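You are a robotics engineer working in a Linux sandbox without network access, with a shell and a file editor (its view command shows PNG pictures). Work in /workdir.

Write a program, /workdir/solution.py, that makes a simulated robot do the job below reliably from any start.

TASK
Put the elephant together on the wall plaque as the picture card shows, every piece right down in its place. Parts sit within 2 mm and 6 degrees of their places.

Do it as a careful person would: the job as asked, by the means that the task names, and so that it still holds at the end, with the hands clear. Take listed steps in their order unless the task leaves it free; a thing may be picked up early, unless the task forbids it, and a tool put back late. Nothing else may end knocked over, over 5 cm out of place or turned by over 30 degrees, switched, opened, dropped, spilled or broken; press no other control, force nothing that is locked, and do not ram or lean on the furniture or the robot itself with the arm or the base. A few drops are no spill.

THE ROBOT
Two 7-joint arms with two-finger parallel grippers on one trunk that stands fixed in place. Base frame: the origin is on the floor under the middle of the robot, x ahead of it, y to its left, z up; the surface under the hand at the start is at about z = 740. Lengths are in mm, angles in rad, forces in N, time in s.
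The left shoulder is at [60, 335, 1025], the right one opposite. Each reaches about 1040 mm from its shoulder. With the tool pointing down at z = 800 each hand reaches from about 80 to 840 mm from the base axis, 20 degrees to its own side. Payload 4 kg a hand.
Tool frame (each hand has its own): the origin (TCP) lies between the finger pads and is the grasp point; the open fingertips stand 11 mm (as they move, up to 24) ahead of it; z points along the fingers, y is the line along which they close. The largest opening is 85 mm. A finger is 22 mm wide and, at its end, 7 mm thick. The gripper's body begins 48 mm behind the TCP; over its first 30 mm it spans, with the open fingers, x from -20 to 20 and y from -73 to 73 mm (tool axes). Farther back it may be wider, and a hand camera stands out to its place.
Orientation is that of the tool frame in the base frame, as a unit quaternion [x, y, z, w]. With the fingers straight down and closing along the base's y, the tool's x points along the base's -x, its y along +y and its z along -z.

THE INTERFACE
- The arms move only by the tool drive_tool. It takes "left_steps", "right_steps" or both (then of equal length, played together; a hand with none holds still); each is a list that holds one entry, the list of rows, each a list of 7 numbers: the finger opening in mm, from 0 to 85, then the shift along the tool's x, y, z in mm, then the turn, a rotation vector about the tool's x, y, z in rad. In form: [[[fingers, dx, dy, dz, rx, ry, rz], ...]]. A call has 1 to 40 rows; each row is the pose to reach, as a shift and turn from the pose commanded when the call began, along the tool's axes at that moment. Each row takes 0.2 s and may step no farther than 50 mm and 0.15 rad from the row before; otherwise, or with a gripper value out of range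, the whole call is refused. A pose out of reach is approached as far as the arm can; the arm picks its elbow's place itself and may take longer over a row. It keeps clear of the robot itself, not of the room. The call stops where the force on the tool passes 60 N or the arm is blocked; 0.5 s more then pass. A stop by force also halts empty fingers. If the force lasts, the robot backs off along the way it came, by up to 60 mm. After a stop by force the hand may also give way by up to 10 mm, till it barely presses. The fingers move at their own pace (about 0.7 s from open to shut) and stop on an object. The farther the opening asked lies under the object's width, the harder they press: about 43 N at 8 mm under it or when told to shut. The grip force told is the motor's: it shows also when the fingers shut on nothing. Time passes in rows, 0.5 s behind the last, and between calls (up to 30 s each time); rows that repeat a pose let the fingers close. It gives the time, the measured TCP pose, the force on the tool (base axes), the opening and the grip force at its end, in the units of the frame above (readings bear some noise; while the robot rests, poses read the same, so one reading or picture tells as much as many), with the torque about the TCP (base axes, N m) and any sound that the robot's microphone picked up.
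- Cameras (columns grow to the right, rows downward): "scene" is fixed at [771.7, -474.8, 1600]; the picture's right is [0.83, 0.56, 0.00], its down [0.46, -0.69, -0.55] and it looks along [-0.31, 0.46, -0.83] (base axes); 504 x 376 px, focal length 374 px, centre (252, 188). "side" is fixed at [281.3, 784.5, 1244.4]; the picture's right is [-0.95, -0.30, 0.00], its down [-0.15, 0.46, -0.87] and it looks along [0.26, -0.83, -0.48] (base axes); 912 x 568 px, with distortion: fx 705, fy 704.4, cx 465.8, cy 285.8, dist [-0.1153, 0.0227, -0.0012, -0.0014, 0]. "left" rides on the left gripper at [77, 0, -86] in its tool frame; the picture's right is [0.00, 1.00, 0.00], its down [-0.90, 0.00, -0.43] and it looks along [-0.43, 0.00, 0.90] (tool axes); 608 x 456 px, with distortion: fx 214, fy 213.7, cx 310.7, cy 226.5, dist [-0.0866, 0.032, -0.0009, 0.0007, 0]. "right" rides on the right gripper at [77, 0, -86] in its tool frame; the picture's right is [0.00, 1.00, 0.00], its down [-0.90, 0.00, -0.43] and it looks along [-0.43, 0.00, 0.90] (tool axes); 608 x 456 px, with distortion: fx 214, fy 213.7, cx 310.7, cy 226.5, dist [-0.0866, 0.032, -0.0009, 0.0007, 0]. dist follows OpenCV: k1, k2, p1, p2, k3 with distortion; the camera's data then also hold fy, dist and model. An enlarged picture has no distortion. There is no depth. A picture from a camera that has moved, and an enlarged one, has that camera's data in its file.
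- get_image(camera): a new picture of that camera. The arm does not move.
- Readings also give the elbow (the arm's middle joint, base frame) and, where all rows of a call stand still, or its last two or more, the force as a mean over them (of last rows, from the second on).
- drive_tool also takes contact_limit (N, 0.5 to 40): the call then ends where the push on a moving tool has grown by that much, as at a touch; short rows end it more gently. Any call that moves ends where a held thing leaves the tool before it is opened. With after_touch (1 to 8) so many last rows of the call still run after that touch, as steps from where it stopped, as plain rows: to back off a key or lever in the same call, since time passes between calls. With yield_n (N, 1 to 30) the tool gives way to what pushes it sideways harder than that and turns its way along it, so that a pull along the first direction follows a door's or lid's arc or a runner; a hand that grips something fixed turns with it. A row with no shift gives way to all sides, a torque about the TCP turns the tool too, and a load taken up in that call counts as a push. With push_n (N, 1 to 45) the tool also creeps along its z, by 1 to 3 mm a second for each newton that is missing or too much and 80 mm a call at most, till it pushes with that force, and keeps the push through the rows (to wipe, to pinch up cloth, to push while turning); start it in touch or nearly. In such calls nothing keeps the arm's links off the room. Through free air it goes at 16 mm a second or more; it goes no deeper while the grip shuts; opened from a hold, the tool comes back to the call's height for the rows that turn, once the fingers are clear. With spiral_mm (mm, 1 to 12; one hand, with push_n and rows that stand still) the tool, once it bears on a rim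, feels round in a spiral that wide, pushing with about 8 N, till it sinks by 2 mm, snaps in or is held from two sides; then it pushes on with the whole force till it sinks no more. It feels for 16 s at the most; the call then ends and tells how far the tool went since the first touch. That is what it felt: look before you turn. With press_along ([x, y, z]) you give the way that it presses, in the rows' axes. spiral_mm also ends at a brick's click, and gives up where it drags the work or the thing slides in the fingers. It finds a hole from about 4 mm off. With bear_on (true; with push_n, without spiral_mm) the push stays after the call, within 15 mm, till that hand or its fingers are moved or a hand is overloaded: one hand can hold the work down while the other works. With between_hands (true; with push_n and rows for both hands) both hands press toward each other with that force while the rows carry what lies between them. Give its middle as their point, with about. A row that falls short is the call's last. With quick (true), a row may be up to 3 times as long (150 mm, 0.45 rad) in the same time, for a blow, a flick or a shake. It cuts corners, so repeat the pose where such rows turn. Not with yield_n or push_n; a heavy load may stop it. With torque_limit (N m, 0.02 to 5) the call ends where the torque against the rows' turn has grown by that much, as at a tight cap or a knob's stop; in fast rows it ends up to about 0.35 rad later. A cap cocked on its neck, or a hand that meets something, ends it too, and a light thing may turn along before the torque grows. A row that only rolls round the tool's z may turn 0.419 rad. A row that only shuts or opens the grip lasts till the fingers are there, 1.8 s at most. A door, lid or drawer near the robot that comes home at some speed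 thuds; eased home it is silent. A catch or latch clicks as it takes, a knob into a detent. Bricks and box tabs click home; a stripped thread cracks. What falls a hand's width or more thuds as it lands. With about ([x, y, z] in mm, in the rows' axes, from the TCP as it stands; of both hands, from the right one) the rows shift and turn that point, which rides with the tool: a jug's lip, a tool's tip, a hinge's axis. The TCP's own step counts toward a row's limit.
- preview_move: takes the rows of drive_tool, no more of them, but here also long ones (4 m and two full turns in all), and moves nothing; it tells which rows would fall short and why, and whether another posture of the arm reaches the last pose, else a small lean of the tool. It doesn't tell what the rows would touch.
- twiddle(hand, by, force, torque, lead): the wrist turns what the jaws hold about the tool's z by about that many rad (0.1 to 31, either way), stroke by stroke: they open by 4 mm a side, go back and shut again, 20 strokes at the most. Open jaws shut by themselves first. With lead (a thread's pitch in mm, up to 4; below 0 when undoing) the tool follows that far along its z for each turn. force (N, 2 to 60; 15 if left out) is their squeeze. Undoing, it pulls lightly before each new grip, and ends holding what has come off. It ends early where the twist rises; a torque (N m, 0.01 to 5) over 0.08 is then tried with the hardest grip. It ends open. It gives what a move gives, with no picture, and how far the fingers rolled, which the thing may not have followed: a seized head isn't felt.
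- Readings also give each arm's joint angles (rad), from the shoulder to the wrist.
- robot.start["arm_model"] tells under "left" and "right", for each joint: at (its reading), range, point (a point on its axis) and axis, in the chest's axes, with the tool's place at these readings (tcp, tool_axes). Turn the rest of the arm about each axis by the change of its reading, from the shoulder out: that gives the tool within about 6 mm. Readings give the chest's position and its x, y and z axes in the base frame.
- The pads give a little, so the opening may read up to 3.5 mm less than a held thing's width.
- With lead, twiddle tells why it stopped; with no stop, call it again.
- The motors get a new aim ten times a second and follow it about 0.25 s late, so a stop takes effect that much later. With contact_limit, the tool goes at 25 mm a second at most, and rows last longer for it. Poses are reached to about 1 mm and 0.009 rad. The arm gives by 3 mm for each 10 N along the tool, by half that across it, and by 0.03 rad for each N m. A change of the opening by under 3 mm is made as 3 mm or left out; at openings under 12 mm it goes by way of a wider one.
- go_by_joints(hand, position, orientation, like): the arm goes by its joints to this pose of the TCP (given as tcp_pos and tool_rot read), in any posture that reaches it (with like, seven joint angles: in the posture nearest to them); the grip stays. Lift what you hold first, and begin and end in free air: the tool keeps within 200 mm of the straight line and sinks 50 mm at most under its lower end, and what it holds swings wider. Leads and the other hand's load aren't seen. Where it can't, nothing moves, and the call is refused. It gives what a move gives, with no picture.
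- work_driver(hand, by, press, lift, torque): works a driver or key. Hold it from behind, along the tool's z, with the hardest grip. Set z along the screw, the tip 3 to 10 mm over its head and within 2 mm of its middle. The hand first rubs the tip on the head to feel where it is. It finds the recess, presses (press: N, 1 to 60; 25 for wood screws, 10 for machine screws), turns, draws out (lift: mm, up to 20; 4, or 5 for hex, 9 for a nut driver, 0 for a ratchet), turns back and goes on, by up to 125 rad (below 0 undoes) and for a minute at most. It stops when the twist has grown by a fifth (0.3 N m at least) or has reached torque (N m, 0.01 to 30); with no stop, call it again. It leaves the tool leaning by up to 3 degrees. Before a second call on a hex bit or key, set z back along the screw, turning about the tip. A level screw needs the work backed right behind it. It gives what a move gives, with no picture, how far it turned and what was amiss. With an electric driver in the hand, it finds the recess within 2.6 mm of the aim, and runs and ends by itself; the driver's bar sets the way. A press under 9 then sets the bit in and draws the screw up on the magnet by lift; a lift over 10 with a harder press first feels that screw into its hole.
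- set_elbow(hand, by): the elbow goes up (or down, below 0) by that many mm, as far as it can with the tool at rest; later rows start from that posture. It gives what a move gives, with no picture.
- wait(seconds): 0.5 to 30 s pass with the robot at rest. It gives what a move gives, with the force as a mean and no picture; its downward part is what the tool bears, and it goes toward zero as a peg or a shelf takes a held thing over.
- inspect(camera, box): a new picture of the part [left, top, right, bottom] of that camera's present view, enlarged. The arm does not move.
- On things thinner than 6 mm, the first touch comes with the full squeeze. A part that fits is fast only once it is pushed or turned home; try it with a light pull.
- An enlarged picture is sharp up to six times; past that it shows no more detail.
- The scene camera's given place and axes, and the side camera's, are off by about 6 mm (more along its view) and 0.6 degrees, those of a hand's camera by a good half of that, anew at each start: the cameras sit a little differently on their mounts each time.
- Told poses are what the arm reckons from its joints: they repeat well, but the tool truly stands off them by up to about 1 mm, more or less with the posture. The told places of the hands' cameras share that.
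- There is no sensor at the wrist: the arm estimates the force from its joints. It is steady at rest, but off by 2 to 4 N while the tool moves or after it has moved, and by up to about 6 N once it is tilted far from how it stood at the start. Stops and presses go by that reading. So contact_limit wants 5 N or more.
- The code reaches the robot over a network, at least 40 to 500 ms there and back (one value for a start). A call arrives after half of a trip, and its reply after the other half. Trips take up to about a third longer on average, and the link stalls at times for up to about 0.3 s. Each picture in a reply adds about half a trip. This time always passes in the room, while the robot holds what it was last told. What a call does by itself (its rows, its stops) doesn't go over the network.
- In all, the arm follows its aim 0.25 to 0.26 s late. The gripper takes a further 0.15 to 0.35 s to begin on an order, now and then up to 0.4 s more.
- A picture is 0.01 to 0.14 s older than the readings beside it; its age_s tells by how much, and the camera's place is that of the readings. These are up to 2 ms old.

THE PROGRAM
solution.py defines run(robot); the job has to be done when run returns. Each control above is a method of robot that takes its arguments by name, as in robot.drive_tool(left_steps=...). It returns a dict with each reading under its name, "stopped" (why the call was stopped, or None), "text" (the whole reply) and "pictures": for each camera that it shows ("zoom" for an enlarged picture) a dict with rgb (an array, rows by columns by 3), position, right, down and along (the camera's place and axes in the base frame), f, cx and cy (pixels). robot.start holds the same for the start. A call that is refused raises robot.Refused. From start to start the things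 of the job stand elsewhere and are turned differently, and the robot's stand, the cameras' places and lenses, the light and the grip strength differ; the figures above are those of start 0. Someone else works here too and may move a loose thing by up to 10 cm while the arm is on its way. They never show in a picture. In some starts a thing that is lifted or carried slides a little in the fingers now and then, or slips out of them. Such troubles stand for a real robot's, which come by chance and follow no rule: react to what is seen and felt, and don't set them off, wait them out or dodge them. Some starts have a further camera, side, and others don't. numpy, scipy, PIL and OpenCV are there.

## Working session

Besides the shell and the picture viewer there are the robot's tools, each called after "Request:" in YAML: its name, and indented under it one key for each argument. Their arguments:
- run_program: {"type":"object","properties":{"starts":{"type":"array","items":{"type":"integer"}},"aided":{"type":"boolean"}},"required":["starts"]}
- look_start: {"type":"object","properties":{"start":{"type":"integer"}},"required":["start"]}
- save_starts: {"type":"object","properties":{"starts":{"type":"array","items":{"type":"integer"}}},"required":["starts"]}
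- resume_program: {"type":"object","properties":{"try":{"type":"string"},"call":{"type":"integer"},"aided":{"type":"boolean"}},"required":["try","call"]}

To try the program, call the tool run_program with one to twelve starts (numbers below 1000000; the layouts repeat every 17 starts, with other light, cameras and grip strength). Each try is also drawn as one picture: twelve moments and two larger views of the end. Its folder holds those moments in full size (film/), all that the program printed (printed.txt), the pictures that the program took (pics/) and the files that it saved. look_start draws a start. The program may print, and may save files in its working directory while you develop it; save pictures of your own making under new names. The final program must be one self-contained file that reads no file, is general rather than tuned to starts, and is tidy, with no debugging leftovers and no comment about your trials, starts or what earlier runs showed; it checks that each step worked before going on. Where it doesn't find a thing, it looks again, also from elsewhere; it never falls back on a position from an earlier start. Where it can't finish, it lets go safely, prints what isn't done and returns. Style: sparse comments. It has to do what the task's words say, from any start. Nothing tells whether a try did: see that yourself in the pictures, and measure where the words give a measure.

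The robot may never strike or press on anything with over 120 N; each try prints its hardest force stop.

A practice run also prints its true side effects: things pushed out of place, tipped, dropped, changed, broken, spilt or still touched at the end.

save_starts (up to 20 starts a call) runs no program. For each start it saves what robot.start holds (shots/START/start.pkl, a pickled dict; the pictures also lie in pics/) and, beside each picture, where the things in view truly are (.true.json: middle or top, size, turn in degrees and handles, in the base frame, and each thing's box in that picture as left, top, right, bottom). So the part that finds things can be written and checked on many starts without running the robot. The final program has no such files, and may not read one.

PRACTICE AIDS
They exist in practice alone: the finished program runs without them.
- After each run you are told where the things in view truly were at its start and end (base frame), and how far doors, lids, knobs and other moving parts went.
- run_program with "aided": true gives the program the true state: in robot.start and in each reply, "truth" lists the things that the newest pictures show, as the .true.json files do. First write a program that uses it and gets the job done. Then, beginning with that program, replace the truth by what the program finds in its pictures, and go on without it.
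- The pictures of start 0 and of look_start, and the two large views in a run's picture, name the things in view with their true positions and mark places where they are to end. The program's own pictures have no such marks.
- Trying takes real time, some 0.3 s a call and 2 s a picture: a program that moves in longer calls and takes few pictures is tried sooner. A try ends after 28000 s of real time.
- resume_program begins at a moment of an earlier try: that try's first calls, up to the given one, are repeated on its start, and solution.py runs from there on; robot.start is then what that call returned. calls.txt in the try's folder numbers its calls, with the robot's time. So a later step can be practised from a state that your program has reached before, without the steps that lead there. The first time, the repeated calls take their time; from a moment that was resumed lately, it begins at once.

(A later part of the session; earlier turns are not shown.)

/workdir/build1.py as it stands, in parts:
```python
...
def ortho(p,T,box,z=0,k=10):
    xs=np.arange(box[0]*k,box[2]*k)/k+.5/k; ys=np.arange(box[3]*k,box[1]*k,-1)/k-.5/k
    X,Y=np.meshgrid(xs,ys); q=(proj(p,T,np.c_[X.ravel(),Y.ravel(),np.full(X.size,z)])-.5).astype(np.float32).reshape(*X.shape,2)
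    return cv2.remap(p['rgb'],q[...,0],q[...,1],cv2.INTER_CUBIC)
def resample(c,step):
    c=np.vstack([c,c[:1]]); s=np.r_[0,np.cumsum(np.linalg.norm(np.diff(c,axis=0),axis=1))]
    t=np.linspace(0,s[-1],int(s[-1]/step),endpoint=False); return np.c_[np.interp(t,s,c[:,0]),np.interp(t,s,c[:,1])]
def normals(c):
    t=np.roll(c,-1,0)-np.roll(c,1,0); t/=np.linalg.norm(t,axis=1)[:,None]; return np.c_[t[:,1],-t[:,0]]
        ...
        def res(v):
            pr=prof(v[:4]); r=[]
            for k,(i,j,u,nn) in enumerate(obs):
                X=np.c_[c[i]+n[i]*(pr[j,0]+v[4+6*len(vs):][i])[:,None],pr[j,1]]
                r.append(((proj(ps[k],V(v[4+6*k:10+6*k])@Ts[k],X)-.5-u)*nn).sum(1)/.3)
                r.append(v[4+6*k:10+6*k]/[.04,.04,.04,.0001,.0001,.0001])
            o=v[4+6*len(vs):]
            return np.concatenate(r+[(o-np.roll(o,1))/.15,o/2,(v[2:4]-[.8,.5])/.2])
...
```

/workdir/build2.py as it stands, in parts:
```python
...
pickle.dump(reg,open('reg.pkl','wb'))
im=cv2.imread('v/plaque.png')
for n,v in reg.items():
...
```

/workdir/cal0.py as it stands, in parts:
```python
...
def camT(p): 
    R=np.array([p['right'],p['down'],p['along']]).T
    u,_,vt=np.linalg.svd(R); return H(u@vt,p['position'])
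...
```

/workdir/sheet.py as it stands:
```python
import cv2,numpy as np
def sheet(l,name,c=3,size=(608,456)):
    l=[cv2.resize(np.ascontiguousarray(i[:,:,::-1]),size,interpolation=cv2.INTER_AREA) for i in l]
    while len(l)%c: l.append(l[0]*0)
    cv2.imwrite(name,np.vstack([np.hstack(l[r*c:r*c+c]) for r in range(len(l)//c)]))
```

View /workdir/v/reg.png

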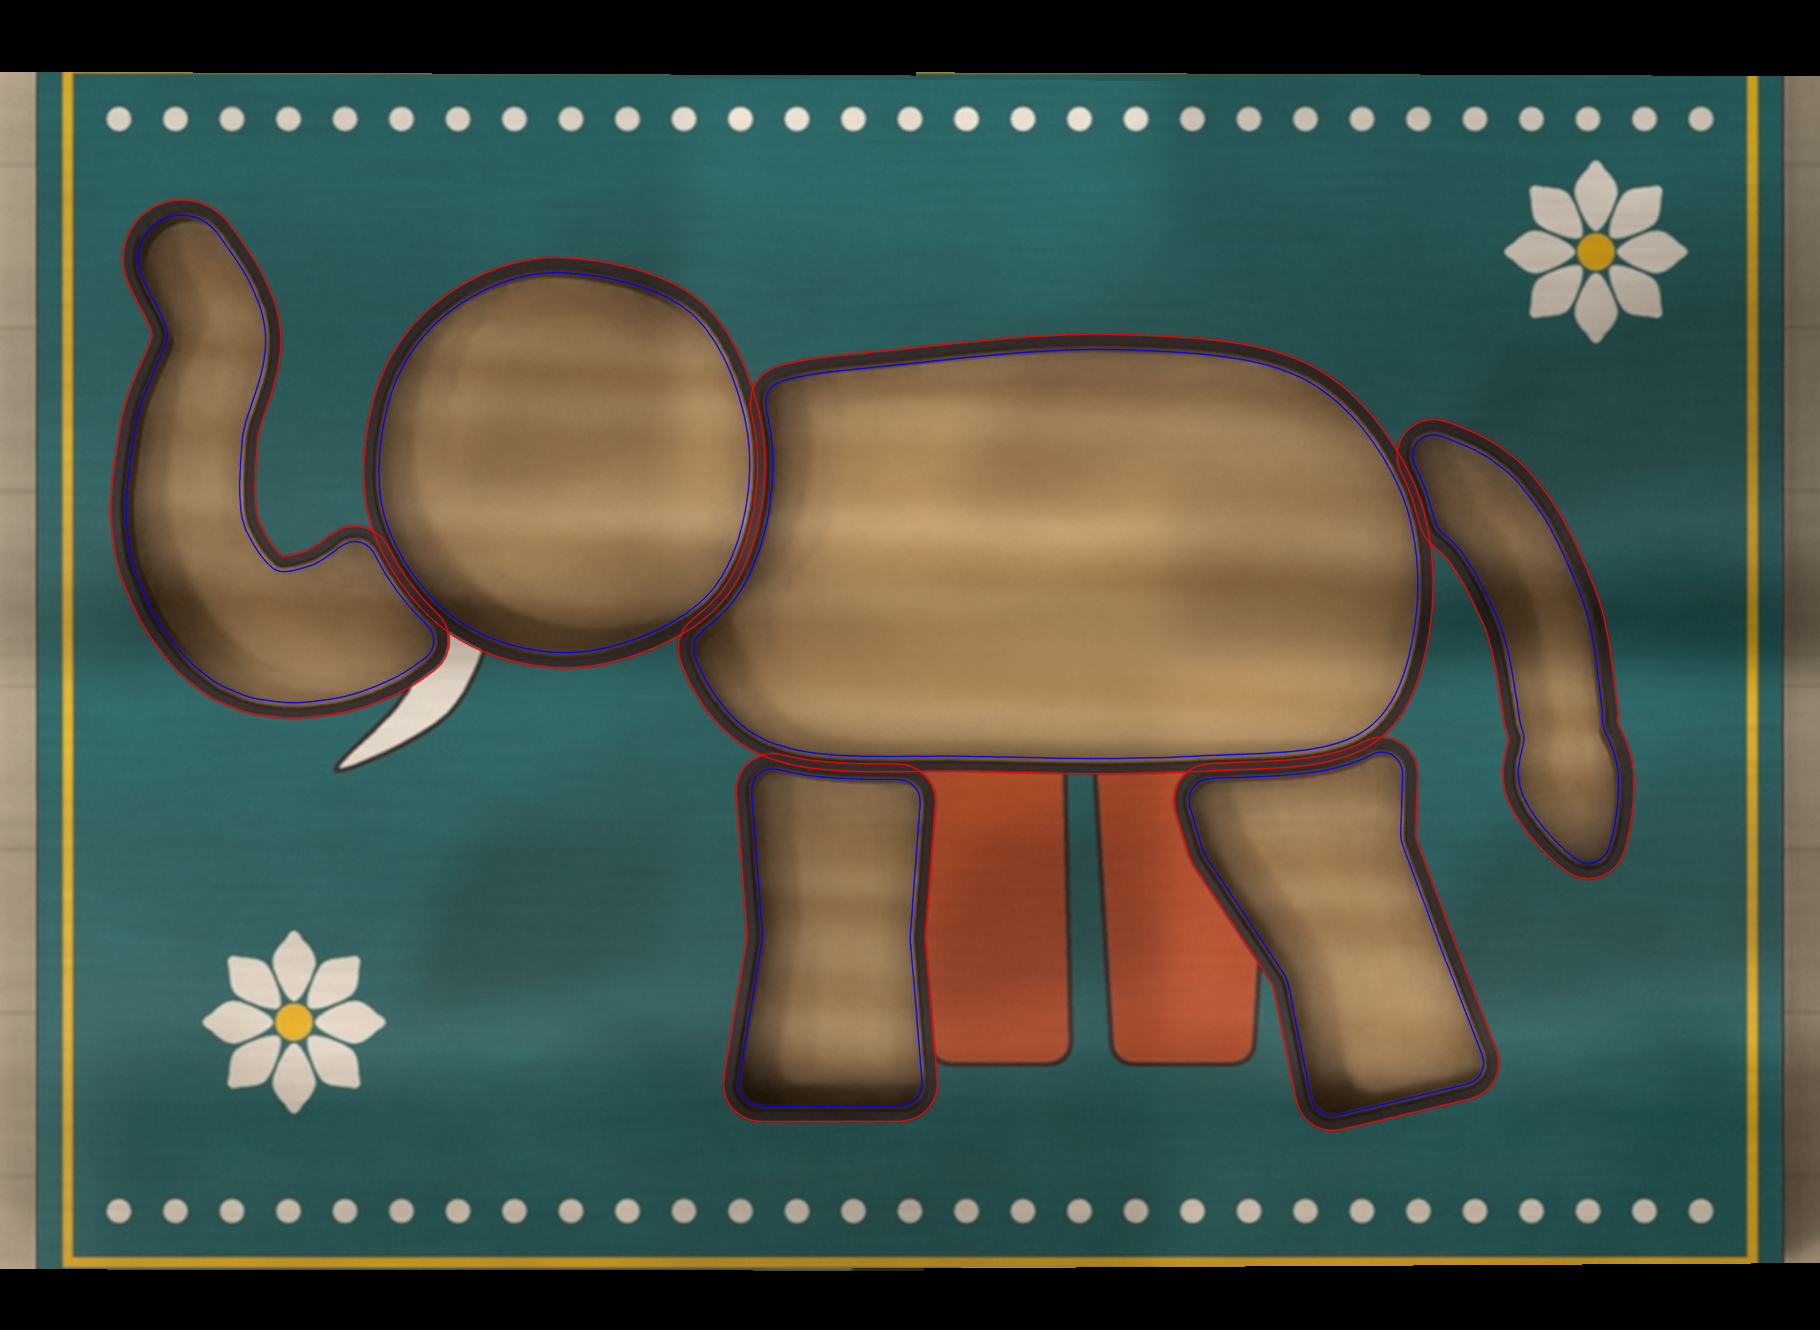

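```bash
cd /workdir && cat > build3.py <<'EOF'
from build1 import *
M=pickle.load(open('models1.pkl','rb')); reg=pickle.load(open('reg.pkl','rb'))
def R2(a): return np.array([[np.cos(a),-np.sin(a)],[np.sin(a),np.cos(a)]])
K=20
def blobs(n,fn,amin=1.5,view=0):
    m=M[n]; im=ortho(m['ps'][view],m['Ts'][view],[-55,-40,55,40],m['par'][0]+m['par'][1],k=K).astype(float)
    ins=np.zeros(im.shape[:2],np.uint8); c=m['c']-normals(m['c'])*.5
    cv2.fillPoly(ins,[np.c_[(c[:,0]+55)*K,(40-c[:,1])*K].astype(np.int32)],1)
    g=cv2.GaussianBlur(fn(im),(0,0),1.5); v=g[ins>0]; lo=np.median(v); hi=np.percentile(v,99.3)
    mk=((g>(lo+hi)/2)&(ins>0)).astype(np.uint8); res=[]
    for q in cv2.findContours(mk,cv2.RETR_EXTERNAL,cv2.CHAIN_APPROX_NONE)[0]:
        q=q[:,0].astype(float); q=np.c_[(q[:,0]+.5)/K-55,40-(q[:,1]+.5)/K]; mo=cv2.moments(q.astype(np.float32))
        if mo['m00']>amin:
            if cv2.contourArea(q.astype(np.float32),True)<0:q=q[::-1]
            res.append((q,np.array([mo['m10'],mo['m01']])/mo['m00'],(mo['m00']/np.pi)**.5+.5/K))
    return res
def simp(q,tol): 
    q=cv2.approxPolyDP(q.astype(np.float32),tol,True)[:,0].astype(float)
    return q
white=lambda im:im[...,2]; yellow=lambda im:im[...,1]-1.0*im[...,2]; dark=lambda im:-im[...,0]
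F={}
F['head white']=blobs('head piece',white); F['head yellow']=blobs('head piece',yellow,30); F['head dark']=blobs('head piece',dark,8)
for n in('front leg','hind leg'):
    F[n+' white']=blobs(n+' piece',white); F[n+' yellow']=blobs(n+' piece',yellow,30)
F['tail dark']=blobs('tail piece',dark,30)
F['ear white']=blobs('ear piece',white); F['ear dark']=blobs('ear piece',lambda im:-(im[...,0]-im[...,1]).clip(20,200)*1.-im[...,2]*.8,12)
F['saddle green']=blobs('saddle cloth piece',lambda im:(im[...,1]-im[...,0]).clip(-40,200)); F['saddle hole']=blobs('saddle cloth piece',lambda im:-(im[...,0]-im[...,2]).clip(20,200),12)
F['saddle red']=blobs('saddle cloth piece',lambda im:im[...,0]-im[...,1],30)
F['boss']=blobs('mirror boss',lambda im:(im[...,0]-im[...,1]).clip(-200,0),30)
for k,v in F.items(): print(k,len(v),[(b[1].round(2).tolist(),round(b[2],2)) for b in v])
pickle.dump(F,open('paint.pkl','wb'))
c=M['mirror boss']['c']; print(c.mean(0),np.linalg.norm(c-c.mean(0),axis=1).mean())
ims=[]
for n,gs in[('ear piece',[(-5.5,12.6),(-2.6,-7)]),('saddle cloth piece',[(-16.2,16.3),(17.6,16.3)])]:
    m=M[n]
    for g in gs:
        im=ortho(m['ps'][0],m['Ts'][0],[g[0]-6,g[1]-6,g[0]+6,g[1]+6],m['par'][0]+m['par'][1],k=40).copy()[:480,:480]
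        im=(255*(im/255.)**.6).astype(np.uint8)
        for t in range(0,480,40): im[t,::6]=255; im[::6,t]=255
        im[240,::2]=(0,0,255); im[::2,240]=(0,0,255); ims.append(im)
from sheet import sheet
sheet(ims,'v/hole.png',4,(480,480))
EOF
python3 build3.py
```

```text
head white 9 [([-12.21, 1.22], 4.06), ([-10.49, 10.84], 1.21), ([-6.03, 11.31], 1.2), ([-14.95, 11.36], 1.18), ([-1.7, 12.54], 1.2), ([-19.26, 12.63], 1.15), ([2.26, 14.68], 1.21), ([5.79, 17.47], 1.22), ([8.63, 20.97], 1.21)]
head yellow 1 [([-6.04, 20.02], 8.18)]
head dark 1 [([-12.18, 1.21], 4.82)]
front leg white 3 [([6.75, -22.23], 2.48), ([-7.17, -22.23], 2.49), ([-0.22, -22.23], 2.53)]
front leg yellow 1 [([0.23, -9.05], 6.07)]
hind leg white 3 [([1.21, -23.41], 2.2), ([8.03, -21.82], 2.23), ([14.82, -20.21], 2.27)]
hind leg yellow 1 [([5.51, -9.18], 6.08)]
tail dark 1 [([8.59, -19.71], 7.94)]
ear white 25 [([-0.7, -18.75], 0.89), ([-4.24, -17.25], 0.92), ([2.73, -16.42], 0.87), ([-6.59, -13.85], 0.93), ([5.53, -13.37], 0.86), ([-8.41, -10.13], 0.95), ([7.8, -9.89], 0.87), ([9.7, -6.2], 0.87), ([-9.81, -6.21], 0.93), ([11.22, -2.34], 0.87), ([-10.92, -2.21], 0.93), ([12.12, 1.71], 0.88), ([-11.73, 1.86], 0.94), ([12.21, 5.86], 0.87), ([-12.23, 6.0], 0.93), ([11.66, 9.98], 0.87), ([-12.5, 10.13], 0.91), ([10.35, 13.92], 0.86), ([-12.44, 14.27], 0.89), ([7.78, 17.14], 0.86), ([-11.39, 18.28], 0.89), ([4.23, 19.31], 0.9), ([-7.89, 20.38], 0.9), ([0.33, 20.69], 0.93), ([-3.81, 21.05], 0.93)]
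ear dark 2 [([-2.74, -7.02], 2.93), ([-5.73, 12.85], 2.89)]
saddle green 18 [([2.9, -18.83], 1.24), ([-1.75, -18.8], 1.22), ([7.28, -17.26], 1.24), ([-6.13, -17.17], 1.21), ([10.88, -14.28], 1.25), ([-9.69, -14.15], 1.21), ([13.24, -10.25], 1.24), ([-12.0, -10.09], 1.21), ([14.09, -5.67], 1.24), ([-12.8, -5.49], 1.22), ([13.28, -1.06], 1.24), ([-11.95, -0.9], 1.23), ([10.98, 2.97], 1.25), ([-9.6, 3.11], 1.25), ([7.41, 6.02], 1.24), ([-6.0, 6.1], 1.25), ([3.04, 7.6], 1.25), ([-1.61, 7.62], 1.26)]
saddle hole 3 [([0.49, -5.57], 10.3), ([17.53, 16.12], 2.87), ([-16.13, 16.3], 2.85)]
saddle red 1 [([0.75, 1.32], 25.41)]
boss 1 [([0.38, -0.01], 7.05)]
[0.413 0.002] 9.99411858145843
```

View /workdir/v/hole.png

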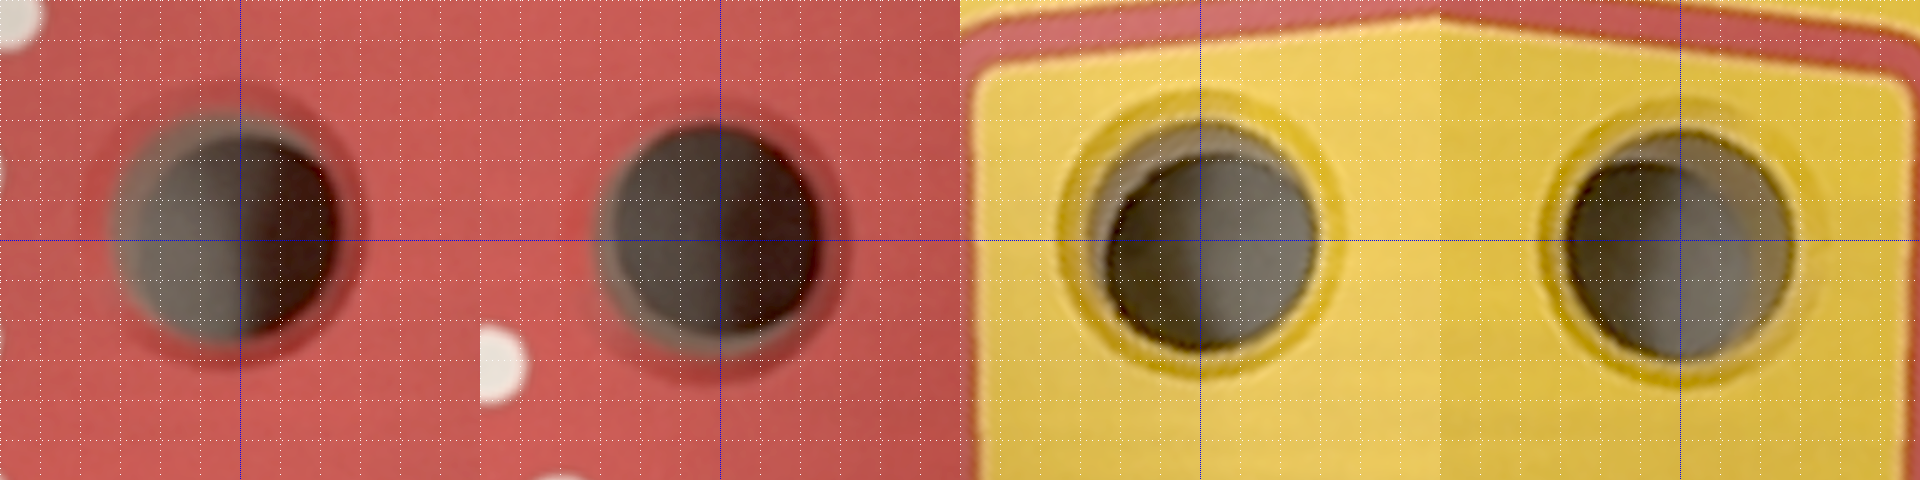

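```bash
cd /workdir && cat > b7.py <<'EOF'
from build1 import *
Rm=np.array([[0,1,0],[-.9026,0,-.4305],[-.4305,0,.9026]]).T
for i,(tag,h,r,l) in enumerate(out):
    p=r['pictures']['zoom']; C=camT(p); R=Rot.from_quat(l[h+'_tool_rot']).as_matrix(); t=np.array(l[h+'_tcp_pos'])
    if i%3==0 or 49<i<54: print(i,tag,h,(C[:3,3]-t-C[:3,:3]@Rm.T@[76.8,0,-86.4]).round(2),(Rot.from_matrix(C[:3,:3]@Rm.T@R.T).as_rotvec()*1000).round(1),p.get('age_s'))
for s in range(0,34):
    S=pickle.load(open(f'shots/{s}/start.pkl','rb')); o=[]
    for h in('left','right'):
        C=camT(S['pictures'][h]); R=Rot.from_quat(S[h+'_tool_rot']).as_matrix(); t=np.array(S[h+'_tcp_pos'])
        o+=[(R.T@(C[:3,3]-t)).round(1),(Rot.from_matrix(C[:3,:3]@Rm.T@R.T).as_rotvec()*1000).round(1)]
    print(s,*o,S['chest position'])
EOF
python3 b7.py
```

```text
0 plaque left [-0.08 -0.96  1.02] [-0.4 -0.2  1.1] 0.035
3 plaque left [ 0.35 -0.85  1.32] [-0.5 -0.2 -0.7] 0.043
6 plaque left [ 0.08 -0.74  1.43] [ 0.   0.8 -1.1] 0.038
9 pocket left [ 0.81 -1.01  1.36] [ 0.3 -0.3  2.1] 0.016
12 pocket left [ 0.58 -1.18  1.11] [-1.4 -1.8  0.6] 0.043
15 front leg piece left [ 0.5  -0.6   1.53] [ 0.2 -1.1  0.9] 0.016
18 plaque right [-0.03 -0.2  -0.17] [ 0.  -1.9  0.5] 0.044
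21 plaque right [-0.16 -0.26 -0.2 ] [-0.5 -2.6  1.8] 0.019
24 plaque right [-0.22 -0.35 -0.14] [-1.8 -0.   2.3] 0.045
27 trunk piece right [-0.07 -0.18 -0.32] [ 0.   0.4 -0.2] 0.021
30 mirror boss right [-0.23 -0.29 -0.18] [-1.5 -1.7  0.2] 0.036
33 plaque left [ 0.26 -0.34  1.52] [-1.6 -0.4  0.5] 0.025
36 pocket left [ 0.32 -0.91  1.15] [ 0.1 -1.6  0.3] 0.015
39 body piece left [ 0.23 -0.69  1.4 ] [-1.2 -2.4  0.9] 0.046
42 front leg piece left [ 0.2  -0.82  1.09] [-1.6  1.  -0.7] 0.04
45 front leg piece left [ 0.41 -0.73  1.01] [-0.1 -0.6  1.9] 0.043
48 tail piece left [ 0.41 -0.83  1.15] [-1.2 -1.2  0.8] 0.028
50 ear piece left [ 0.03 -0.62  1.23] [-0.4  1.   1.6] 0.024
51 ear piece left [ 0.3  -0.81  1.12] [ 0.5 -0.7  1.4] 0.028
52 ear piece left [ 0.12 -0.62  1.24] [-0.6 -0.2  1.7] 0.032
53 ear piece left [ 0.08 -0.74  1.16] [-0.6 -1.   0.8] 0.039
54 fingers85 left [ 0.13 -0.87  1.11] [-1.1  0.5  0. ] 0.027
57 fingers12 left [ 0.06 -0.63  1.06] [-0.4 -1.   0.3] 0.015
60 plaque right [ 0.04 -0.21  0.06] [ 0.7 -0.6  0.5] 0.025
63 plaque right [-0.1  -0.24  0.13] [-0.1  0.1  0.7] 0.036
66 head piece right [ 0.25 -0.35 -0.35] [-1.4 -0.6  1.7] 0.029
69 trunk piece right [-0.18 -0.44 -0.06] [-0.9 -1.5 -0.7] 0.033
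72 hind leg piece right [-0.07 -0.22  0.09] [ 0.4 -0.3  0.7] 0.05
75 hind leg piece right [-0.15  0.03  0.06] [ 0.1 -0.2  1.7] 0.02
78 saddle cloth piece right [-0.1  -0.45 -0.06] [ 1.5 -0.2 -1.4] 0.034
81 mirror boss right [-0.2  -0.37 -0.  ] [-0.4 -1.2  0.7] 0.024
0 [ 75.9   0.1 -87.9] [ 0.3 -2.5 -0.5] [ 76.6  -0.2 -86.4] [ 1.2 -2.3 -0.7] [-0.1, 0.1, 1025.1]
1 [ 76.8  -0.6 -87.6] [-0.5  0.1  0.9] [ 76.9  -0.2 -86.4] [-0.3 -0.3 -0.1] [0.1, 0.0, 1024.7]
2 [ 77.   -0.6 -87.4] [-0.1  0.9  0.1] [ 77.1   0.  -86.3] [ 0.4 -0.  -0.6] [-0.0, -0.1, 1024.7]
3 [ 77.8  -0.3 -88.2] [ 1.3  1.2 -0.6] [ 77.    0.1 -86.4] [ 1.   0.4 -1.9] [0.1, -0.1, 1024.6]
4 [ 73.9   0.7 -80.7] [ 0.1 -0.3  0.3] [ 76.7  -0.  -86.2] [ 0.1 -0.4  1.3] [0.0, -0.0, 1024.9]
5 [ 76.8   1.1 -87.4] [-2.8  0.3 -2.6] [ 76.5   0.2 -86.4] [-1.7  1.9 -1.5] [0.2, -0.0, 1024.8]
6 [ 76.5   0.1 -87.4] [ 0.2 -1.   1.8] [ 76.6   0.1 -86.6] [0.7 0.6 1.3] [-0.1, -0.1, 1024.6]
7 [ 76.    0.7 -88.2] [-0.9  1.9  1. ] [ 76.5  -0.1 -86.8] [0.1 0.1 1.2] [-0.1, 0.0, 1024.9]
8 [ 77.1   0.3 -87.5] [-0.   0.3  0.5] [ 76.6   0.2 -86.5] [-0.2  0.2  0.1] [0.1, 0.0, 1024.6]
9 [ 75.8  -0.3 -87.7] [-0.4  0.6 -0.6] [ 76.2  -0.1 -85. ] [ 0.1 -0.  -0.4] [0.0, 0.1, 1024.8]
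10 [ 77.4  -0.2 -87.4] [ 1.1 -0.2  0.4] [ 77.1  -0.  -86.3] [-0.2 -0.6  1.2] [-0.1, -0.1, 1024.8]
11 [ 76.6   1.1 -87.9] [ 0.2 -0.3 -1.5] [ 76.4   0.1 -86.6] [ 0.5  0.3 -0.6] [-0.0, 0.1, 1024.8]
12 [ 76.5  -0.7 -87.6] [-1.8 -0.1  2.2] [ 77.2  -0.2 -86.6] [-0.2  1.   0.9] [0.0, 0.1, 1024.8]
13 [ 77.3   0.7 -87.4] [0.  0.9 1.8] [ 77.3   0.5 -86.1] [1.4 0.1 0.4] [0.1, 0.1, 1024.7]
14 [ 75.8  -0.5 -88.1] [ 0.6  0.  -0.1] [ 76.9  -0.3 -86.5] [1.1 0.3 1.3] [0.0, 0.1, 1025.0]
15 [ 77.5   0.4 -87.9] [-1.7  0.7  0.3] [ 76.6  -0.2 -86.5] [-1.8 -0.6  0.4] [0.1, -0.1, 1024.8]
16 [ 77.3   0.8 -88. ] [1.1 0.8 0.7] [ 76.6   0.5 -86.5] [ 1.1  0.6 -0.1] [0.0, -0.0, 1024.6]
17 [ 77.2  -0.5 -87.9] [-0.9  1.   1.9] [ 77.    0.  -86.2] [-2.1 -0.3  1.6] [-0.0, -0.0, 1024.8]
18 [ 77.9  -0.3 -88.1] [-1.2 -0.8 -0.9] [ 77.2   0.2 -86.4] [-1.7 -0.5 -1.2] [0.1, -0.2, 1024.8]
19 [ 77.4  -0.5 -87.8] [0.5 0.7 0.3] [ 76.8   0.1 -86.7] [-0.   0.5  0.2] [0.0, -0.1, 1024.8]
20 [ 77.6  -0.8 -87.8] [-1.   0.5  1. ] [ 77.2  -0.1 -86.5] [0.5 0.  0.3] [-0.2, 0.1, 1025.0]
21 [ 77.4  -0.6 -87.7] [0.6 0.1 0. ] [ 77.3   0.2 -86.1] [0.8 0.1 0.4] [-0.1, -0.1, 1024.6]
22 [ 77.   -0.6 -88.2] [-0.5 -0.9 -0.5] [ 77.2   0.3 -86.6] [ 0.  -0.4  0.3] [0.1, 0.1, 1024.8]
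23 [ 77.6   0.4 -87.3] [-0.1 -1.  -2.4] [ 76.6   0.  -86.4] [ 1.1  0.6 -1.4] [-0.0, 0.1, 1024.8]
24 [ 76.    0.4 -87.6] [ 0.7 -0.  -1.2] [ 76.2   0.2 -86.5] [ 0.2 -0.6 -0.5] [-0.1, -0.0, 1024.6]
25 [ 76.1   0.2 -87.7] [-1.9  0.1 -2.1] [ 76.7  -0.4 -86.2] [-0.2 -0.3 -2. ] [0.1, 0.0, 1024.8]
26 [ 76.5  -0.1 -87.5] [-0.  -0.2  3. ] [ 76.8  -0.2 -85.7] [ 0.6 -1.   0.9] [-0.1, -0.1, 1025.0]
27 [ 76.1   0.4 -88.2] [ 0.3  0.5 -0.4] [ 76.5  -0.  -86.7] [-0.8  1.4 -0.6] [0.1, -0.0, 1024.8]
28 [ 76.8  -0.7 -87.3] [-1.4  0.9  0.3] [ 77.   -0.1 -86.2] [-2.6  0.8  0.9] [0.1, -0.0, 1024.8]
29 [ 77.4   0.1 -87.3] [-0.3  1.  -2.3] [ 76.8  -0.1 -86.4] [ 0.1  1.8 -1.2] [-0.2, 0.1, 1024.9]
30 [ 76.3   0.5 -88. ] [ 0.1  0.9 -2. ] [ 76.7  -0.4 -86.6] [ 0.5 -1.  -0.8] [0.1, 0.0, 1024.8]
31 [ 76.    0.4 -87.5] [ 0.2  0.3 -0.2] [ 76.7  -0.3 -86.6] [-0.1  0.4 -0.2] [-0.0, -0.1, 1024.8]
32 [ 76.1   0.  -87.5] [-1.2 -0.8 -0.8] [ 77.   -0.  -86.2] [ 0.3 -1.1 -0.2] [0.0, 0.0, 1024.8]
33 [ 76.1  -0.6 -88.2] [ 1.2 -0.5 -0.7] [ 76.5  -0.1 -86.5] [ 1.   0.4 -1.7] [0.3, 0.0, 1024.9]
```

```bash
cd /workdir && cat > build4.py <<'EOF'
from build1 import *
import textwrap
M=pickle.load(open('models1.pkl','rb')); reg=pickle.load(open('reg.pkl','rb')); F=pickle.load(open('paint.pkl','rb'))
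def R2(a): return np.array([[np.cos(a),-np.sin(a)],[np.sin(a),np.cos(a)]])
def sim(src,dst):
    s=[complex(*a) for a in src]; d=[complex(*a) for a in dst]; k=(d[1]-d[0])/(s[1]-s[0]); print('scale',abs(k),np.degrees(np.angle(k)))
    def f(X):
        z=(np.atleast_2d(X)@[1,1j]-s[0])*k+d[0]; return np.c_[z.real,z.imag]
    return f
to={n:(lambda X,v=v:np.atleast_2d(X)@R2(v[2]).T+v[:2]) for n,v in reg.items()}
to['ear piece']=sim([(-5.85,12.95),(-2.85,-7.0)],[(-39,37.03),(-36.03,17.07)])
to['saddle cloth piece']=sim([(-16.15,16.43),(17.65,16.22)],[(8.03,35),(41.97,35)])
def seg_d(P,Q):
    A=Q; B=np.roll(Q,-1,0); d=B-A; t=(((P[:,None]-A)*d).sum(2)/(d*d).sum(1)).clip(0,1)
    e=P[:,None]-A-t[...,None]*d; k=np.linalg.norm(e,axis=2).argmin(1); i=np.arange(len(P)); n=np.c_[d[:,1],-d[:,0]]/np.linalg.norm(d,axis=1)[:,None]
    return (e[i,k]*n[k]).sum(1)
def poly(c,tol,sm=1.2):
    c=gaussian_filter1d(resample(c,.25),sm,axis=0,mode='wrap')
    Q=cv2.approxPolyDP(c.astype(np.float32),tol,True)[:,0].astype(float); n=normals(Q)
    s=least_squares(lambda o:np.r_[seg_d(c,Q+n*o[:,None]),o*.3],np.zeros(len(Q)))
    Q=(Q+n*s.x[:,None]).round(1); e=seg_d(c,Q); print(len(Q),'max',np.abs(e).max().round(2),'mean',e.mean().round(3))
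    return Q
def txt(Q): return ' '.join(f'{x+0:g},{y+0:g}' for x,y in np.round(Q,1))
D={}
for n in to:
    D[n]=txt(poly(to[n](M[n]['c']),.13))
D['head cap']=txt(poly(to['head piece'](F['head yellow'][0][0]),.2))
D['head eye']=txt(poly(to['head piece'](F['head white'][0][0]),.2))
D['head dots']=txt(to['head piece']([b[1] for b in sorted(F['head white'][1:],key=lambda b:b[1][0])]))
for l in('front leg','hind leg'):
    D[l+' band']=txt(poly(to[l+' piece'](F[l+' yellow'][0][0]),.6,.5))
    t=[]
    for b in F[l+' white']:
        q=to[l+' piece'](b[0]); d=seg_d(q,to[l+' piece'](M[l+' piece']['c'])); q=q[d<-1.2]
        s=least_squares(lambda v:np.linalg.norm(q-v[:2],axis=1)-v[2],[*q.mean(0),2.8]); print(l,s.x); t.append(s.x[:2])
    D[l+' toes']=txt(sorted(t,key=lambda a:a[0]))
D['tail tuft']=txt(poly(to['tail piece'](F['tail dark'][0][0]),.45,.5))
e=to['ear piece']([b[1] for b in F['ear white']]); m=e.mean(0); D['ear dots']=txt(e[np.argsort(np.arctan2(*(e-m).T))])
g=to['saddle cloth piece']([b[1] for b in F['saddle green']]); m=g.mean(0); print('ring',m,np.linalg.norm(g-m,axis=1).mean(),np.sort(np.degrees(np.arctan2(*(g-m).T[::-1]))))
for k,v in D.items(): print(k); print(textwrap.fill(v,92,initial_indent='    ',subsequent_indent='    '))
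pickle.dump(D,open('data.pkl','wb'))
im=cv2.imread('v/plaque.png').astype(int)
row=im[int((95+40)*7)]; x=np.arange(len(row))/7-130+.5/7
def ed(v,x): 
    g=np.gradient(gaussian_filter1d(v.astype(float),1)); return [(round(float((x[i-2:i+3]*np.abs(g[i-2:i+3])).sum()/np.abs(g[i-2:i+3]).sum()),2),int(g[i])) for i in range(2,len(g)-2) if abs(g[i])>8 and abs(g[i])>=abs(g[i-1]) and abs(g[i])>abs(g[i+1])]
print(ed(row[:,2],x)); col=im[:,int((130-60)*7)]; print(ed(col[:,2],95-np.arange(len(col))/7-.5/7))
EOF
python3 build4.py; python3 - <<'EOF'
import json,glob
for s in (8,13,25,30):
    for t in json.load(open(f'/workdir/shots/{s}/pics/000_scene.true.json'))['things']:
        if t['name'] in('mirror boss','wall plaque','cream project board','saddle cloth piece'): print(s,t)
EOF
```

```text
scale 1.0002702320974504 -0.0884532237219436
scale 1.0041226316564864 0.3559751148450126
60 max 0.12 mean -0.0
47 max 0.11 mean 0.007
53 max 0.13 mean -0.001
22 max 0.13 mean 0.015
27 max 0.13 mean -0.012
42 max 0.11 mean -0.007
35 max 0.11 mean -0.002
24 max 0.09 mean 0.0
18 max 0.13 mean -0.006
15 max 0.09 mean 0.013
4 max 0.36 mean 0.007
front leg [ -4.544 -60.945   2.79 ]
front leg [-18.469 -60.933   2.799]
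front leg [-11.516 -60.92    2.83 ]
4 max 0.3 mean 0.028
hind leg [ 62.144 -62.703   2.787]
hind leg [ 68.962 -61.005   2.771]
hind leg [ 75.738 -59.334   2.794]
11 max 0.26 mean -0.001
ring [25.03 13.  ] 13.48166050341127 [-160.023 -139.989 -119.955  -99.919  -79.974  -60.011  -39.978  -19.985   -0.005   20.059   39.977   60.09    80.048  100.058  119.972  140.028  159.931
  179.945]
trunk piece
    -106.8,63.7 -108,62.8 -109.1,61.7 -109.9,60.2 -110.2,58.7 -110.2,57.5 -110,56
    -106.6,49.3 -106,47.1 -106.5,45.4 -109.3,38.9 -110.3,35.8 -111.4,29.2 -112,23
    -111.9,19.4 -111.2,15.2 -110.4,12.6 -108.4,8 -105.9,4 -104,1.7 -102.3,-0.2 -98.7,-2.9
    -94.3,-4.7 -88.5,-5.5 -83.3,-5 -78.4,-3.9 -73.4,-1.7 -71,-0.3 -68.8,1.4 -68.1,2.7
    -68.1,4.2 -68.8,5.5 -71.6,8.4 -73.5,10.7 -77.1,16.7 -78.6,17.6 -80.1,17.6 -85.1,14.3
    -88,13.5 -89.8,13.3 -90.9,13.8 -92.1,14.8 -93.4,16.6 -94.7,19 -95.4,20.9 -95.6,22.4
    -95.8,25.6 -95.6,29.1 -95.2,33.6 -93,40.5 -92.2,43.7 -92,46.9 -92.5,50.2 -93.7,53.4
    -95.1,56.1 -97.9,60.3 -99.6,62.4 -101.2,63.6 -103.1,64.2 -104.9,64.3
head piece
    -52.8,55.9 -55.5,55.5 -57.9,54.7 -60.2,53.8 -62.9,52.4 -65.6,50.6 -67.5,49 -69.1,47.4
    -70.8,45.3 -72.2,43.2 -73.3,40.9 -75,35.9 -75.8,29.8 -75.9,27 -75.6,23.8 -75.1,21.3
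    -74.3,18.9 -71.9,14.2 -68.6,9.9 -64.9,6.5 -62.5,5.1 -60.5,4.1 -55.5,2.4 -50.6,1.7
    -46.1,1.9 -40.7,3.1 -35.6,5.2 -31.3,7.8 -29.6,9.3 -27.9,11.1 -26.7,13 -25.5,15.2
    -23.8,20.2 -23,25.9 -22.9,29.4 -23.1,32.1 -23.6,35.3 -24.3,38.2 -26.3,43.4 -27.6,45.8
    -29,47.9 -31.4,50.4 -35,52.7 -40.2,54.6 -43.4,55.3 -47.3,55.9 -50.1,56.1
body piece
    71,22.5 69.6,26 67.3,30.2 64.4,34.2 61.4,37.3 58.4,39.6 55.8,41.1 52.3,42.5 48.5,43.5
    43.8,44.2 37.3,44.8 29.5,45.1 22.3,45.1 7.6,43.9 -11.8,41.8 -17.8,40.8 -19.1,40.2
    -20.1,39.3 -20.5,38.4 -20.5,36.9 -19.6,31.3 -19.6,26.5 -20.3,21 -21.7,16 -23,12.7
    -25,9.3 -27.1,7.1 -30.4,4.1 -30.9,2.9 -30.9,1.6 -29.7,-1.1 -28.1,-4 -26.3,-6.4
    -24.4,-8.3 -22.6,-9.7 -20.2,-11 -16.8,-12 -14.1,-12.6 -6.4,-13.1 5.6,-13 29.4,-13.4
    50.1,-12.7 56.1,-12.2 58.9,-11.8 63.2,-10.5 66.1,-8.6 67.5,-7.1 68.7,-5.5 70.5,-1.6
    71.2,1 72,4.4 72.6,10.7 72.3,16.9
front leg piece
    -20.8,-15 -22.2,-16.1 -22.7,-17.8 -21,-38.8 -24.3,-58.8 -24.4,-60.1 -24.3,-61.1
    -23.2,-62.4 -22.2,-62.8 -21.3,-63 -2.2,-63 0,-62.7 1.3,-61.5 1.8,-59.8 0,-39.1 1.4,-20.1
    1.2,-18.1 0,-16.8 -1.4,-16.4 -10.4,-16.2 -14.7,-15.8 -19.3,-14.9
hind leg piece
    68,-12.5 66.7,-12.5 62.6,-14.3 57.4,-15.4 53,-15.8 42.5,-16.2 41.5,-16.6 40.7,-17.2
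    39.8,-18.7 40.1,-20.7 42.2,-27.4 53.8,-44.6 54.2,-46.4 57.3,-62.1 58.2,-63.6 59.8,-64.4
    61.5,-64.2 79.6,-59.9 80.5,-59.5 81.3,-58.9 82,-57.3 81.6,-55.3 70.3,-25.6 70.1,-23.9
    70.4,-15.1 69.7,-13.5 68.9,-12.9
tail piece
    73.7,32.7 72.9,32.2 72.2,31.4 71.9,30.5 71.8,29.5 73.7,24.9 75.1,20.3 75.9,19 78.7,16.3
    81.1,12.5 84.1,6.4 85.3,2.6 87.1,-7.8 87.7,-10.2 86.9,-15.1 87,-16.9 87.5,-18.5
    88.7,-20.7 89.9,-22.6 93.5,-26.5 95.9,-28.2 97,-28.3 97.9,-28.2 98.8,-27.7 99.5,-26.9
    100.3,-24.8 101.1,-20.1 101.3,-15.9 100.7,-12.7 99,-8.5 98.8,-5.8 97.7,2.9 96.9,6.8
    95.7,10.4 93.4,15.7 91.4,19.7 89.4,22.9 86.3,26.8 83.2,29.3 80.3,30.9 75.9,32.7
    74.7,32.9
ear piece
    -37.5,48.2 -40.8,47.7 -43.2,47 -45.5,45.6 -47.1,44 -48,42.1 -48.5,39.2 -48.7,36.2
    -48.6,32.2 -48,26.5 -47.2,22 -45.5,15.8 -43.7,11.1 -41.7,7.4 -39.2,4.2 -38,3.3 -36.7,2.5
    -35.5,2.1 -34.5,2.1 -33.3,2.3 -31.7,3 -28.4,5.3 -25.4,8.6 -22.9,12.4 -20.2,17.7
    -18.6,22.2 -18,25.9 -17.9,30.4 -18.4,34.1 -19.5,38 -21,40.9 -23,43.2 -26.2,45.5
    -30.1,47.2 -34,48.1
saddle cloth piece
    1.2,42.1 0.2,41.3 -0.5,40.3 -0.9,39.1 -0.9,37.9 -0.1,3.1 0.2,1.4 1.2,0 2.2,-0.8
    23.7,-7.6 25.2,-7.9 26.9,-7.5 46.9,-1.1 48.3,-0.5 49.2,0.3 49.9,1.6 50.2,3.1 51,37.8
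    50.8,39.8 49.7,41.5 48.6,42.2 47.2,42.5 25.1,45.1 3.7,42.6
head cap
    -42,53.9 -42.6,54.4 -45.2,54.9 -50,55.3 -53.4,55.1 -56.8,54.3 -60.7,52.8 -64.3,50.6
    -67.1,48.2 -69,46.2 -69.2,45.6 -67,44.4 -62.5,43.2 -57.1,43.3 -54.1,43.9 -50,45.6
    -47.4,47.3 -44.1,50.6
head eye
    -67.6,30.1 -67.2,29.5 -65.7,28.4 -62.3,27.4 -60.8,27.6 -57.9,28.4 -56,29.3 -55.4,30
    -56.1,31 -58.1,32.3 -60.1,33.3 -62,33.7 -63.4,33.4 -65.3,32.4 -67,31.1
head dots
    -68.7,41.8 -64.4,40.6 -59.9,40 -55.5,40.5 -51.1,41.8 -47.2,43.9 -43.7,46.7 -40.8,50.2
front leg band
    -22.2,-50 -0.4,-49.8 -0.3,-44.6 -20.9,-44.4
front leg toes
    -18.5,-60.9 -11.5,-60.9 -4.5,-60.9
hind leg band
    77.6,-47.4 75.4,-42.5 55.1,-47.5 56.6,-52.7
hind leg toes
    62.1,-62.7 69,-61 75.7,-59.3
tail tuft
    88.1,-7.9 88.5,-10.6 87.6,-16 88.2,-18.8 94.2,-26.4 96.4,-27.5 98.2,-27.5 99.7,-24.9
    100.6,-18 100.4,-14.3 98.3,-8.1
ear dots
    -33.9,5.3 -37.4,6.8 -39.8,10.2 -41.6,13.9 -43,17.9 -44.1,21.9 -44.9,25.9 -45.4,30.1
    -45.7,34.2 -45.6,38.4 -44.5,42.4 -41,44.5 -36.9,45.1 -32.8,44.8 -28.9,43.4 -25.4,41.2
    -22.8,38 -21.5,34 -20.9,29.9 -21,25.8 -21.9,21.7 -23.5,17.8 -25.4,14.2 -27.7,10.7
    -30.5,7.6
[(-124.81, -25), (-121.05, 31), (-119.62, -30), (-90.06, 29), (-85.94, -28), (0.62, -17), (2.23, 18), (22.37, -17), (28.22, 19), (48.05, -20), (76.17, -16), (119.62, 27), (121.08, -27), (124.89, 18)]
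[(84.49, 20), (-84.62, 30), (-86.3, -36)]
8 {'name': 'saddle cloth piece', 'centre': [715.0, -249.0, 753.0], 'size': [52.0, 53.0, 10.0], 'yaw': -75.0, 'tilt': 0, 'foot_top_z': [748.0, 758.0], 'box': [118, 150, 143, 171]}
8 {'name': 'mirror boss', 'centre': [451.0, -146.0, 750.0], 'size': [20.0, 20.0, 19.0], 'yaw': 85.0, 'tilt': 90, 'foot_top_z': [738.0, 762.0], 'box': [233, 144, 242, 153]}
8 {'name': 'wall plaque', 'centre': [590.0, 40.0, 754.0], 'size': [250.0, 180.0, 12.0], 'yaw': -90.0, 'tilt': 0, 'foot_top_z': [748.0, 760.0], 'box': [168, 168, 284, 281]}
8 {'name': 'cream project board', 'centre': [640.0, 40.0, 744.0], 'size': [680.0, 330.0, 8.0], 'yaw': -90.0, 'tilt': 0, 'foot_top_z': [740.0, 748.0], 'box': [93, 119, 351, 376]}
13 {'name': 'saddle cloth piece', 'centre': [611.0, -244.0, 753.0], 'size': [52.0, 53.0, 10.0], 'yaw': 120.0, 'tilt': 0, 'foot_top_z': [748.0, 758.0], 'box': [278, 147, 299, 161]}
13 {'name': 'mirror boss', 'centre': [663.0, -326.0, 750.0], 'size': [20.0, 20.0, 19.0], 'yaw': -175.0, 'tilt': 90, 'foot_top_z': [736.0, 764.0], 'box': [280, 132, 290, 141]}
13 {'name': 'wall plaque', 'centre': [590.0, 40.0, 754.0], 'size': [250.0, 180.0, 12.0], 'yaw': -90.0, 'tilt': 0, 'foot_top_z': [748.0, 760.0], 'box': [160, 174, 300, 274]}
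13 {'name': 'cream project board', 'centre': [640.0, 40.0, 744.0], 'size': [680.0, 330.0, 8.0], 'yaw': -90.0, 'tilt': 0, 'foot_top_z': [740.0, 748.0], 'box': [25, 129, 347, 376]}
25 {'name': 'saddle cloth piece', 'centre': [715.0, -249.0, 753.0], 'size': [52.0, 53.0, 10.0], 'yaw': -75.0, 'tilt': 0, 'foot_top_z': [748.0, 758.0], 'box': [403, 250, 443, 281]}
25 {'name': 'mirror boss', 'centre': [451.0, -146.0, 750.0], 'size': [20.0, 20.0, 19.0], 'yaw': 85.0, 'tilt': 90, 'foot_top_z': [738.0, 762.0], 'box': [246, 275, 261, 290]}
25 {'name': 'wall plaque', 'centre': [590.0, 40.0, 754.0], 'size': [250.0, 180.0, 12.0], 'yaw': -90.0, 'tilt': 0, 'foot_top_z': [748.0, 760.0], 'box': [204, 153, 345, 250]}
25 {'name': 'cream project board', 'centre': [640.0, 40.0, 744.0], 'size': [680.0, 330.0, 8.0], 'yaw': -90.0, 'tilt': 0, 'foot_top_z': [740.0, 748.0], 'box': [159, 109, 483, 350]}
30 {'name': 'saddle cloth piece', 'centre': [611.0, -244.0, 753.0], 'size': [52.0, 53.0, 10.0], 'yaw': 120.0, 'tilt': 0, 'foot_top_z': [748.0, 758.0], 'box': [170, 130, 193, 147]}
30 {'name': 'mirror boss', 'centre': [663.0, -326.0, 750.0], 'size': [20.0, 20.0, 19.0], 'yaw': -175.0, 'tilt': 90, 'foot_top_z': [736.0, 764.0], 'box': [152, 122, 161, 131]}
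30 {'name': 'wall plaque', 'centre': [590.0, 40.0, 754.0], 'size': [250.0, 180.0, 12.0], 'yaw': -90.0, 'tilt': 0, 'foot_top_z': [748.0, 760.0], 'box': [173, 165, 276, 268]}
30 {'name': 'cream project board', 'centre': [640.0, 40.0, 744.0], 'size': [680.0, 330.0, 8.0], 'yaw': -90.0, 'tilt': 0, 'foot_top_z': [740.0, 748.0], 'box': [111, 116, 330, 376]}
```

```bash
cd /workdir && python3 - <<'EOF'
import json,glob,collections
seen=collections.defaultdict(set)
for s in range(34):
    T={}
    for f in glob.glob(f'shots/{s}/pics/*.true.json'):
        for t in json.load(open(f))['things']: T[t['name']]=t
    p=T['wall plaque']['centre']
    for n,t in T.items():
        if 'piece' in n or 'boss' in n: seen[n].add(tuple(t['size'])); continue
        seen[n].add((t['centre'][0]-p[0],t['centre'][1]-p[1],t['centre'][2],tuple(t['size']),t['yaw']))
for n,v in seen.items(): print(n,v)
EOF
ls runs/005_start1 runs/005_start1/film | head -40; grep -n "preview" -A3 runs/006_start1/printed.txt | head -20; cat exp4.py
```

```text
body piece {(103.0, 58.0, 28.0)}
head piece {(53.0, 54.0, 28.0)}
trunk piece {(44.0, 69.0, 17.0)}
front leg piece {(26.0, 48.0, 17.0)}
hind leg piece {(42.0, 52.0, 17.0)}
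tail piece {(29.0, 61.0, 17.0)}
ear piece {(31.0, 46.0, 10.0)}
saddle cloth piece {(52.0, 53.0, 10.0)}
mirror boss {(20.0, 20.0, 19.0)}
wall plaque {(0.0, 0.0, 754.0, (250.0, 180.0, 12.0), -90.0)}
cream project board {(50.0, 0.0, 744.0, (680.0, 330.0, 8.0), -90.0)}
runs/005_start1:
calls.txt
exp.pkl
film
film.png
pics
printed.txt
solution.py

runs/005_start1/film:
00_0s.png
01_23s.png
02_42s.png
03_55s.png
04_77s.png
05_96s.png
06_114s.png
07_135s.png
08_161s.png
09_182s.png
10_217s.png
11_249s.png
def run(robot):
    np.set_printoptions(suppress=True, precision=2, linewidth=170)
    L = Arm(robot, 'left')
    L.move([590, 60, 830], 1.6, 0, hold=2)
    p0, R0 = L.meas()
    cum = np.zeros(6)
    def go(d, n=1, hold=1, **kw):
        nonlocal cum
        d = np.array(d, float)
        rows = [[85, *(d*k/n)] for k in range(1, n+1)]
        rows += [rows[-1]]*hold
        r = robot.drive_tool(left_steps=[[list(map(float, x)) for x in rows]], **kw); L.last = r
        cum += d
        p, R = L.meas()
        e = np.r_[R0.T@(p-p0), Rot.from_matrix(R0.T@R).as_rotvec()]-cum
        print(d[:3], d[3:]*1000, kw, 'err', e[:3], e[3:]*1000, r['left_joint angles'])
    for i in range(4): go([0]*6)
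    for i in range(6): go([0.3, 0, 0, 0, 0, 0])
    for i in range(6): go([-0.3, 0, 0, 0, 0, 0])
    for i in range(6): go([0, 0.3, 0, 0, 0, 0])
    for i in range(4): go([0, 0, 0, 0, 0, 0.004])
    for i in range(4):
        go([0, 0, 10, 0, 0, 0], 4)
        go([0, 0, -10, 0, 0, 0], 4)
    for i in range(4):
        go([0, 0, 10, 0, 0, 0], 4, 0, contact_limit=8)
        go([0, 0, -10, 0, 0, 0], 1, 0)
    for i in range(6): go([0, 0, 2, 0, 0, 0], 1, 0, contact_limit=8)
    for i in range(3):
        r = robot.wait(seconds=1); print(r['left_tcp_pos'], r['left_tool_rot'])
```

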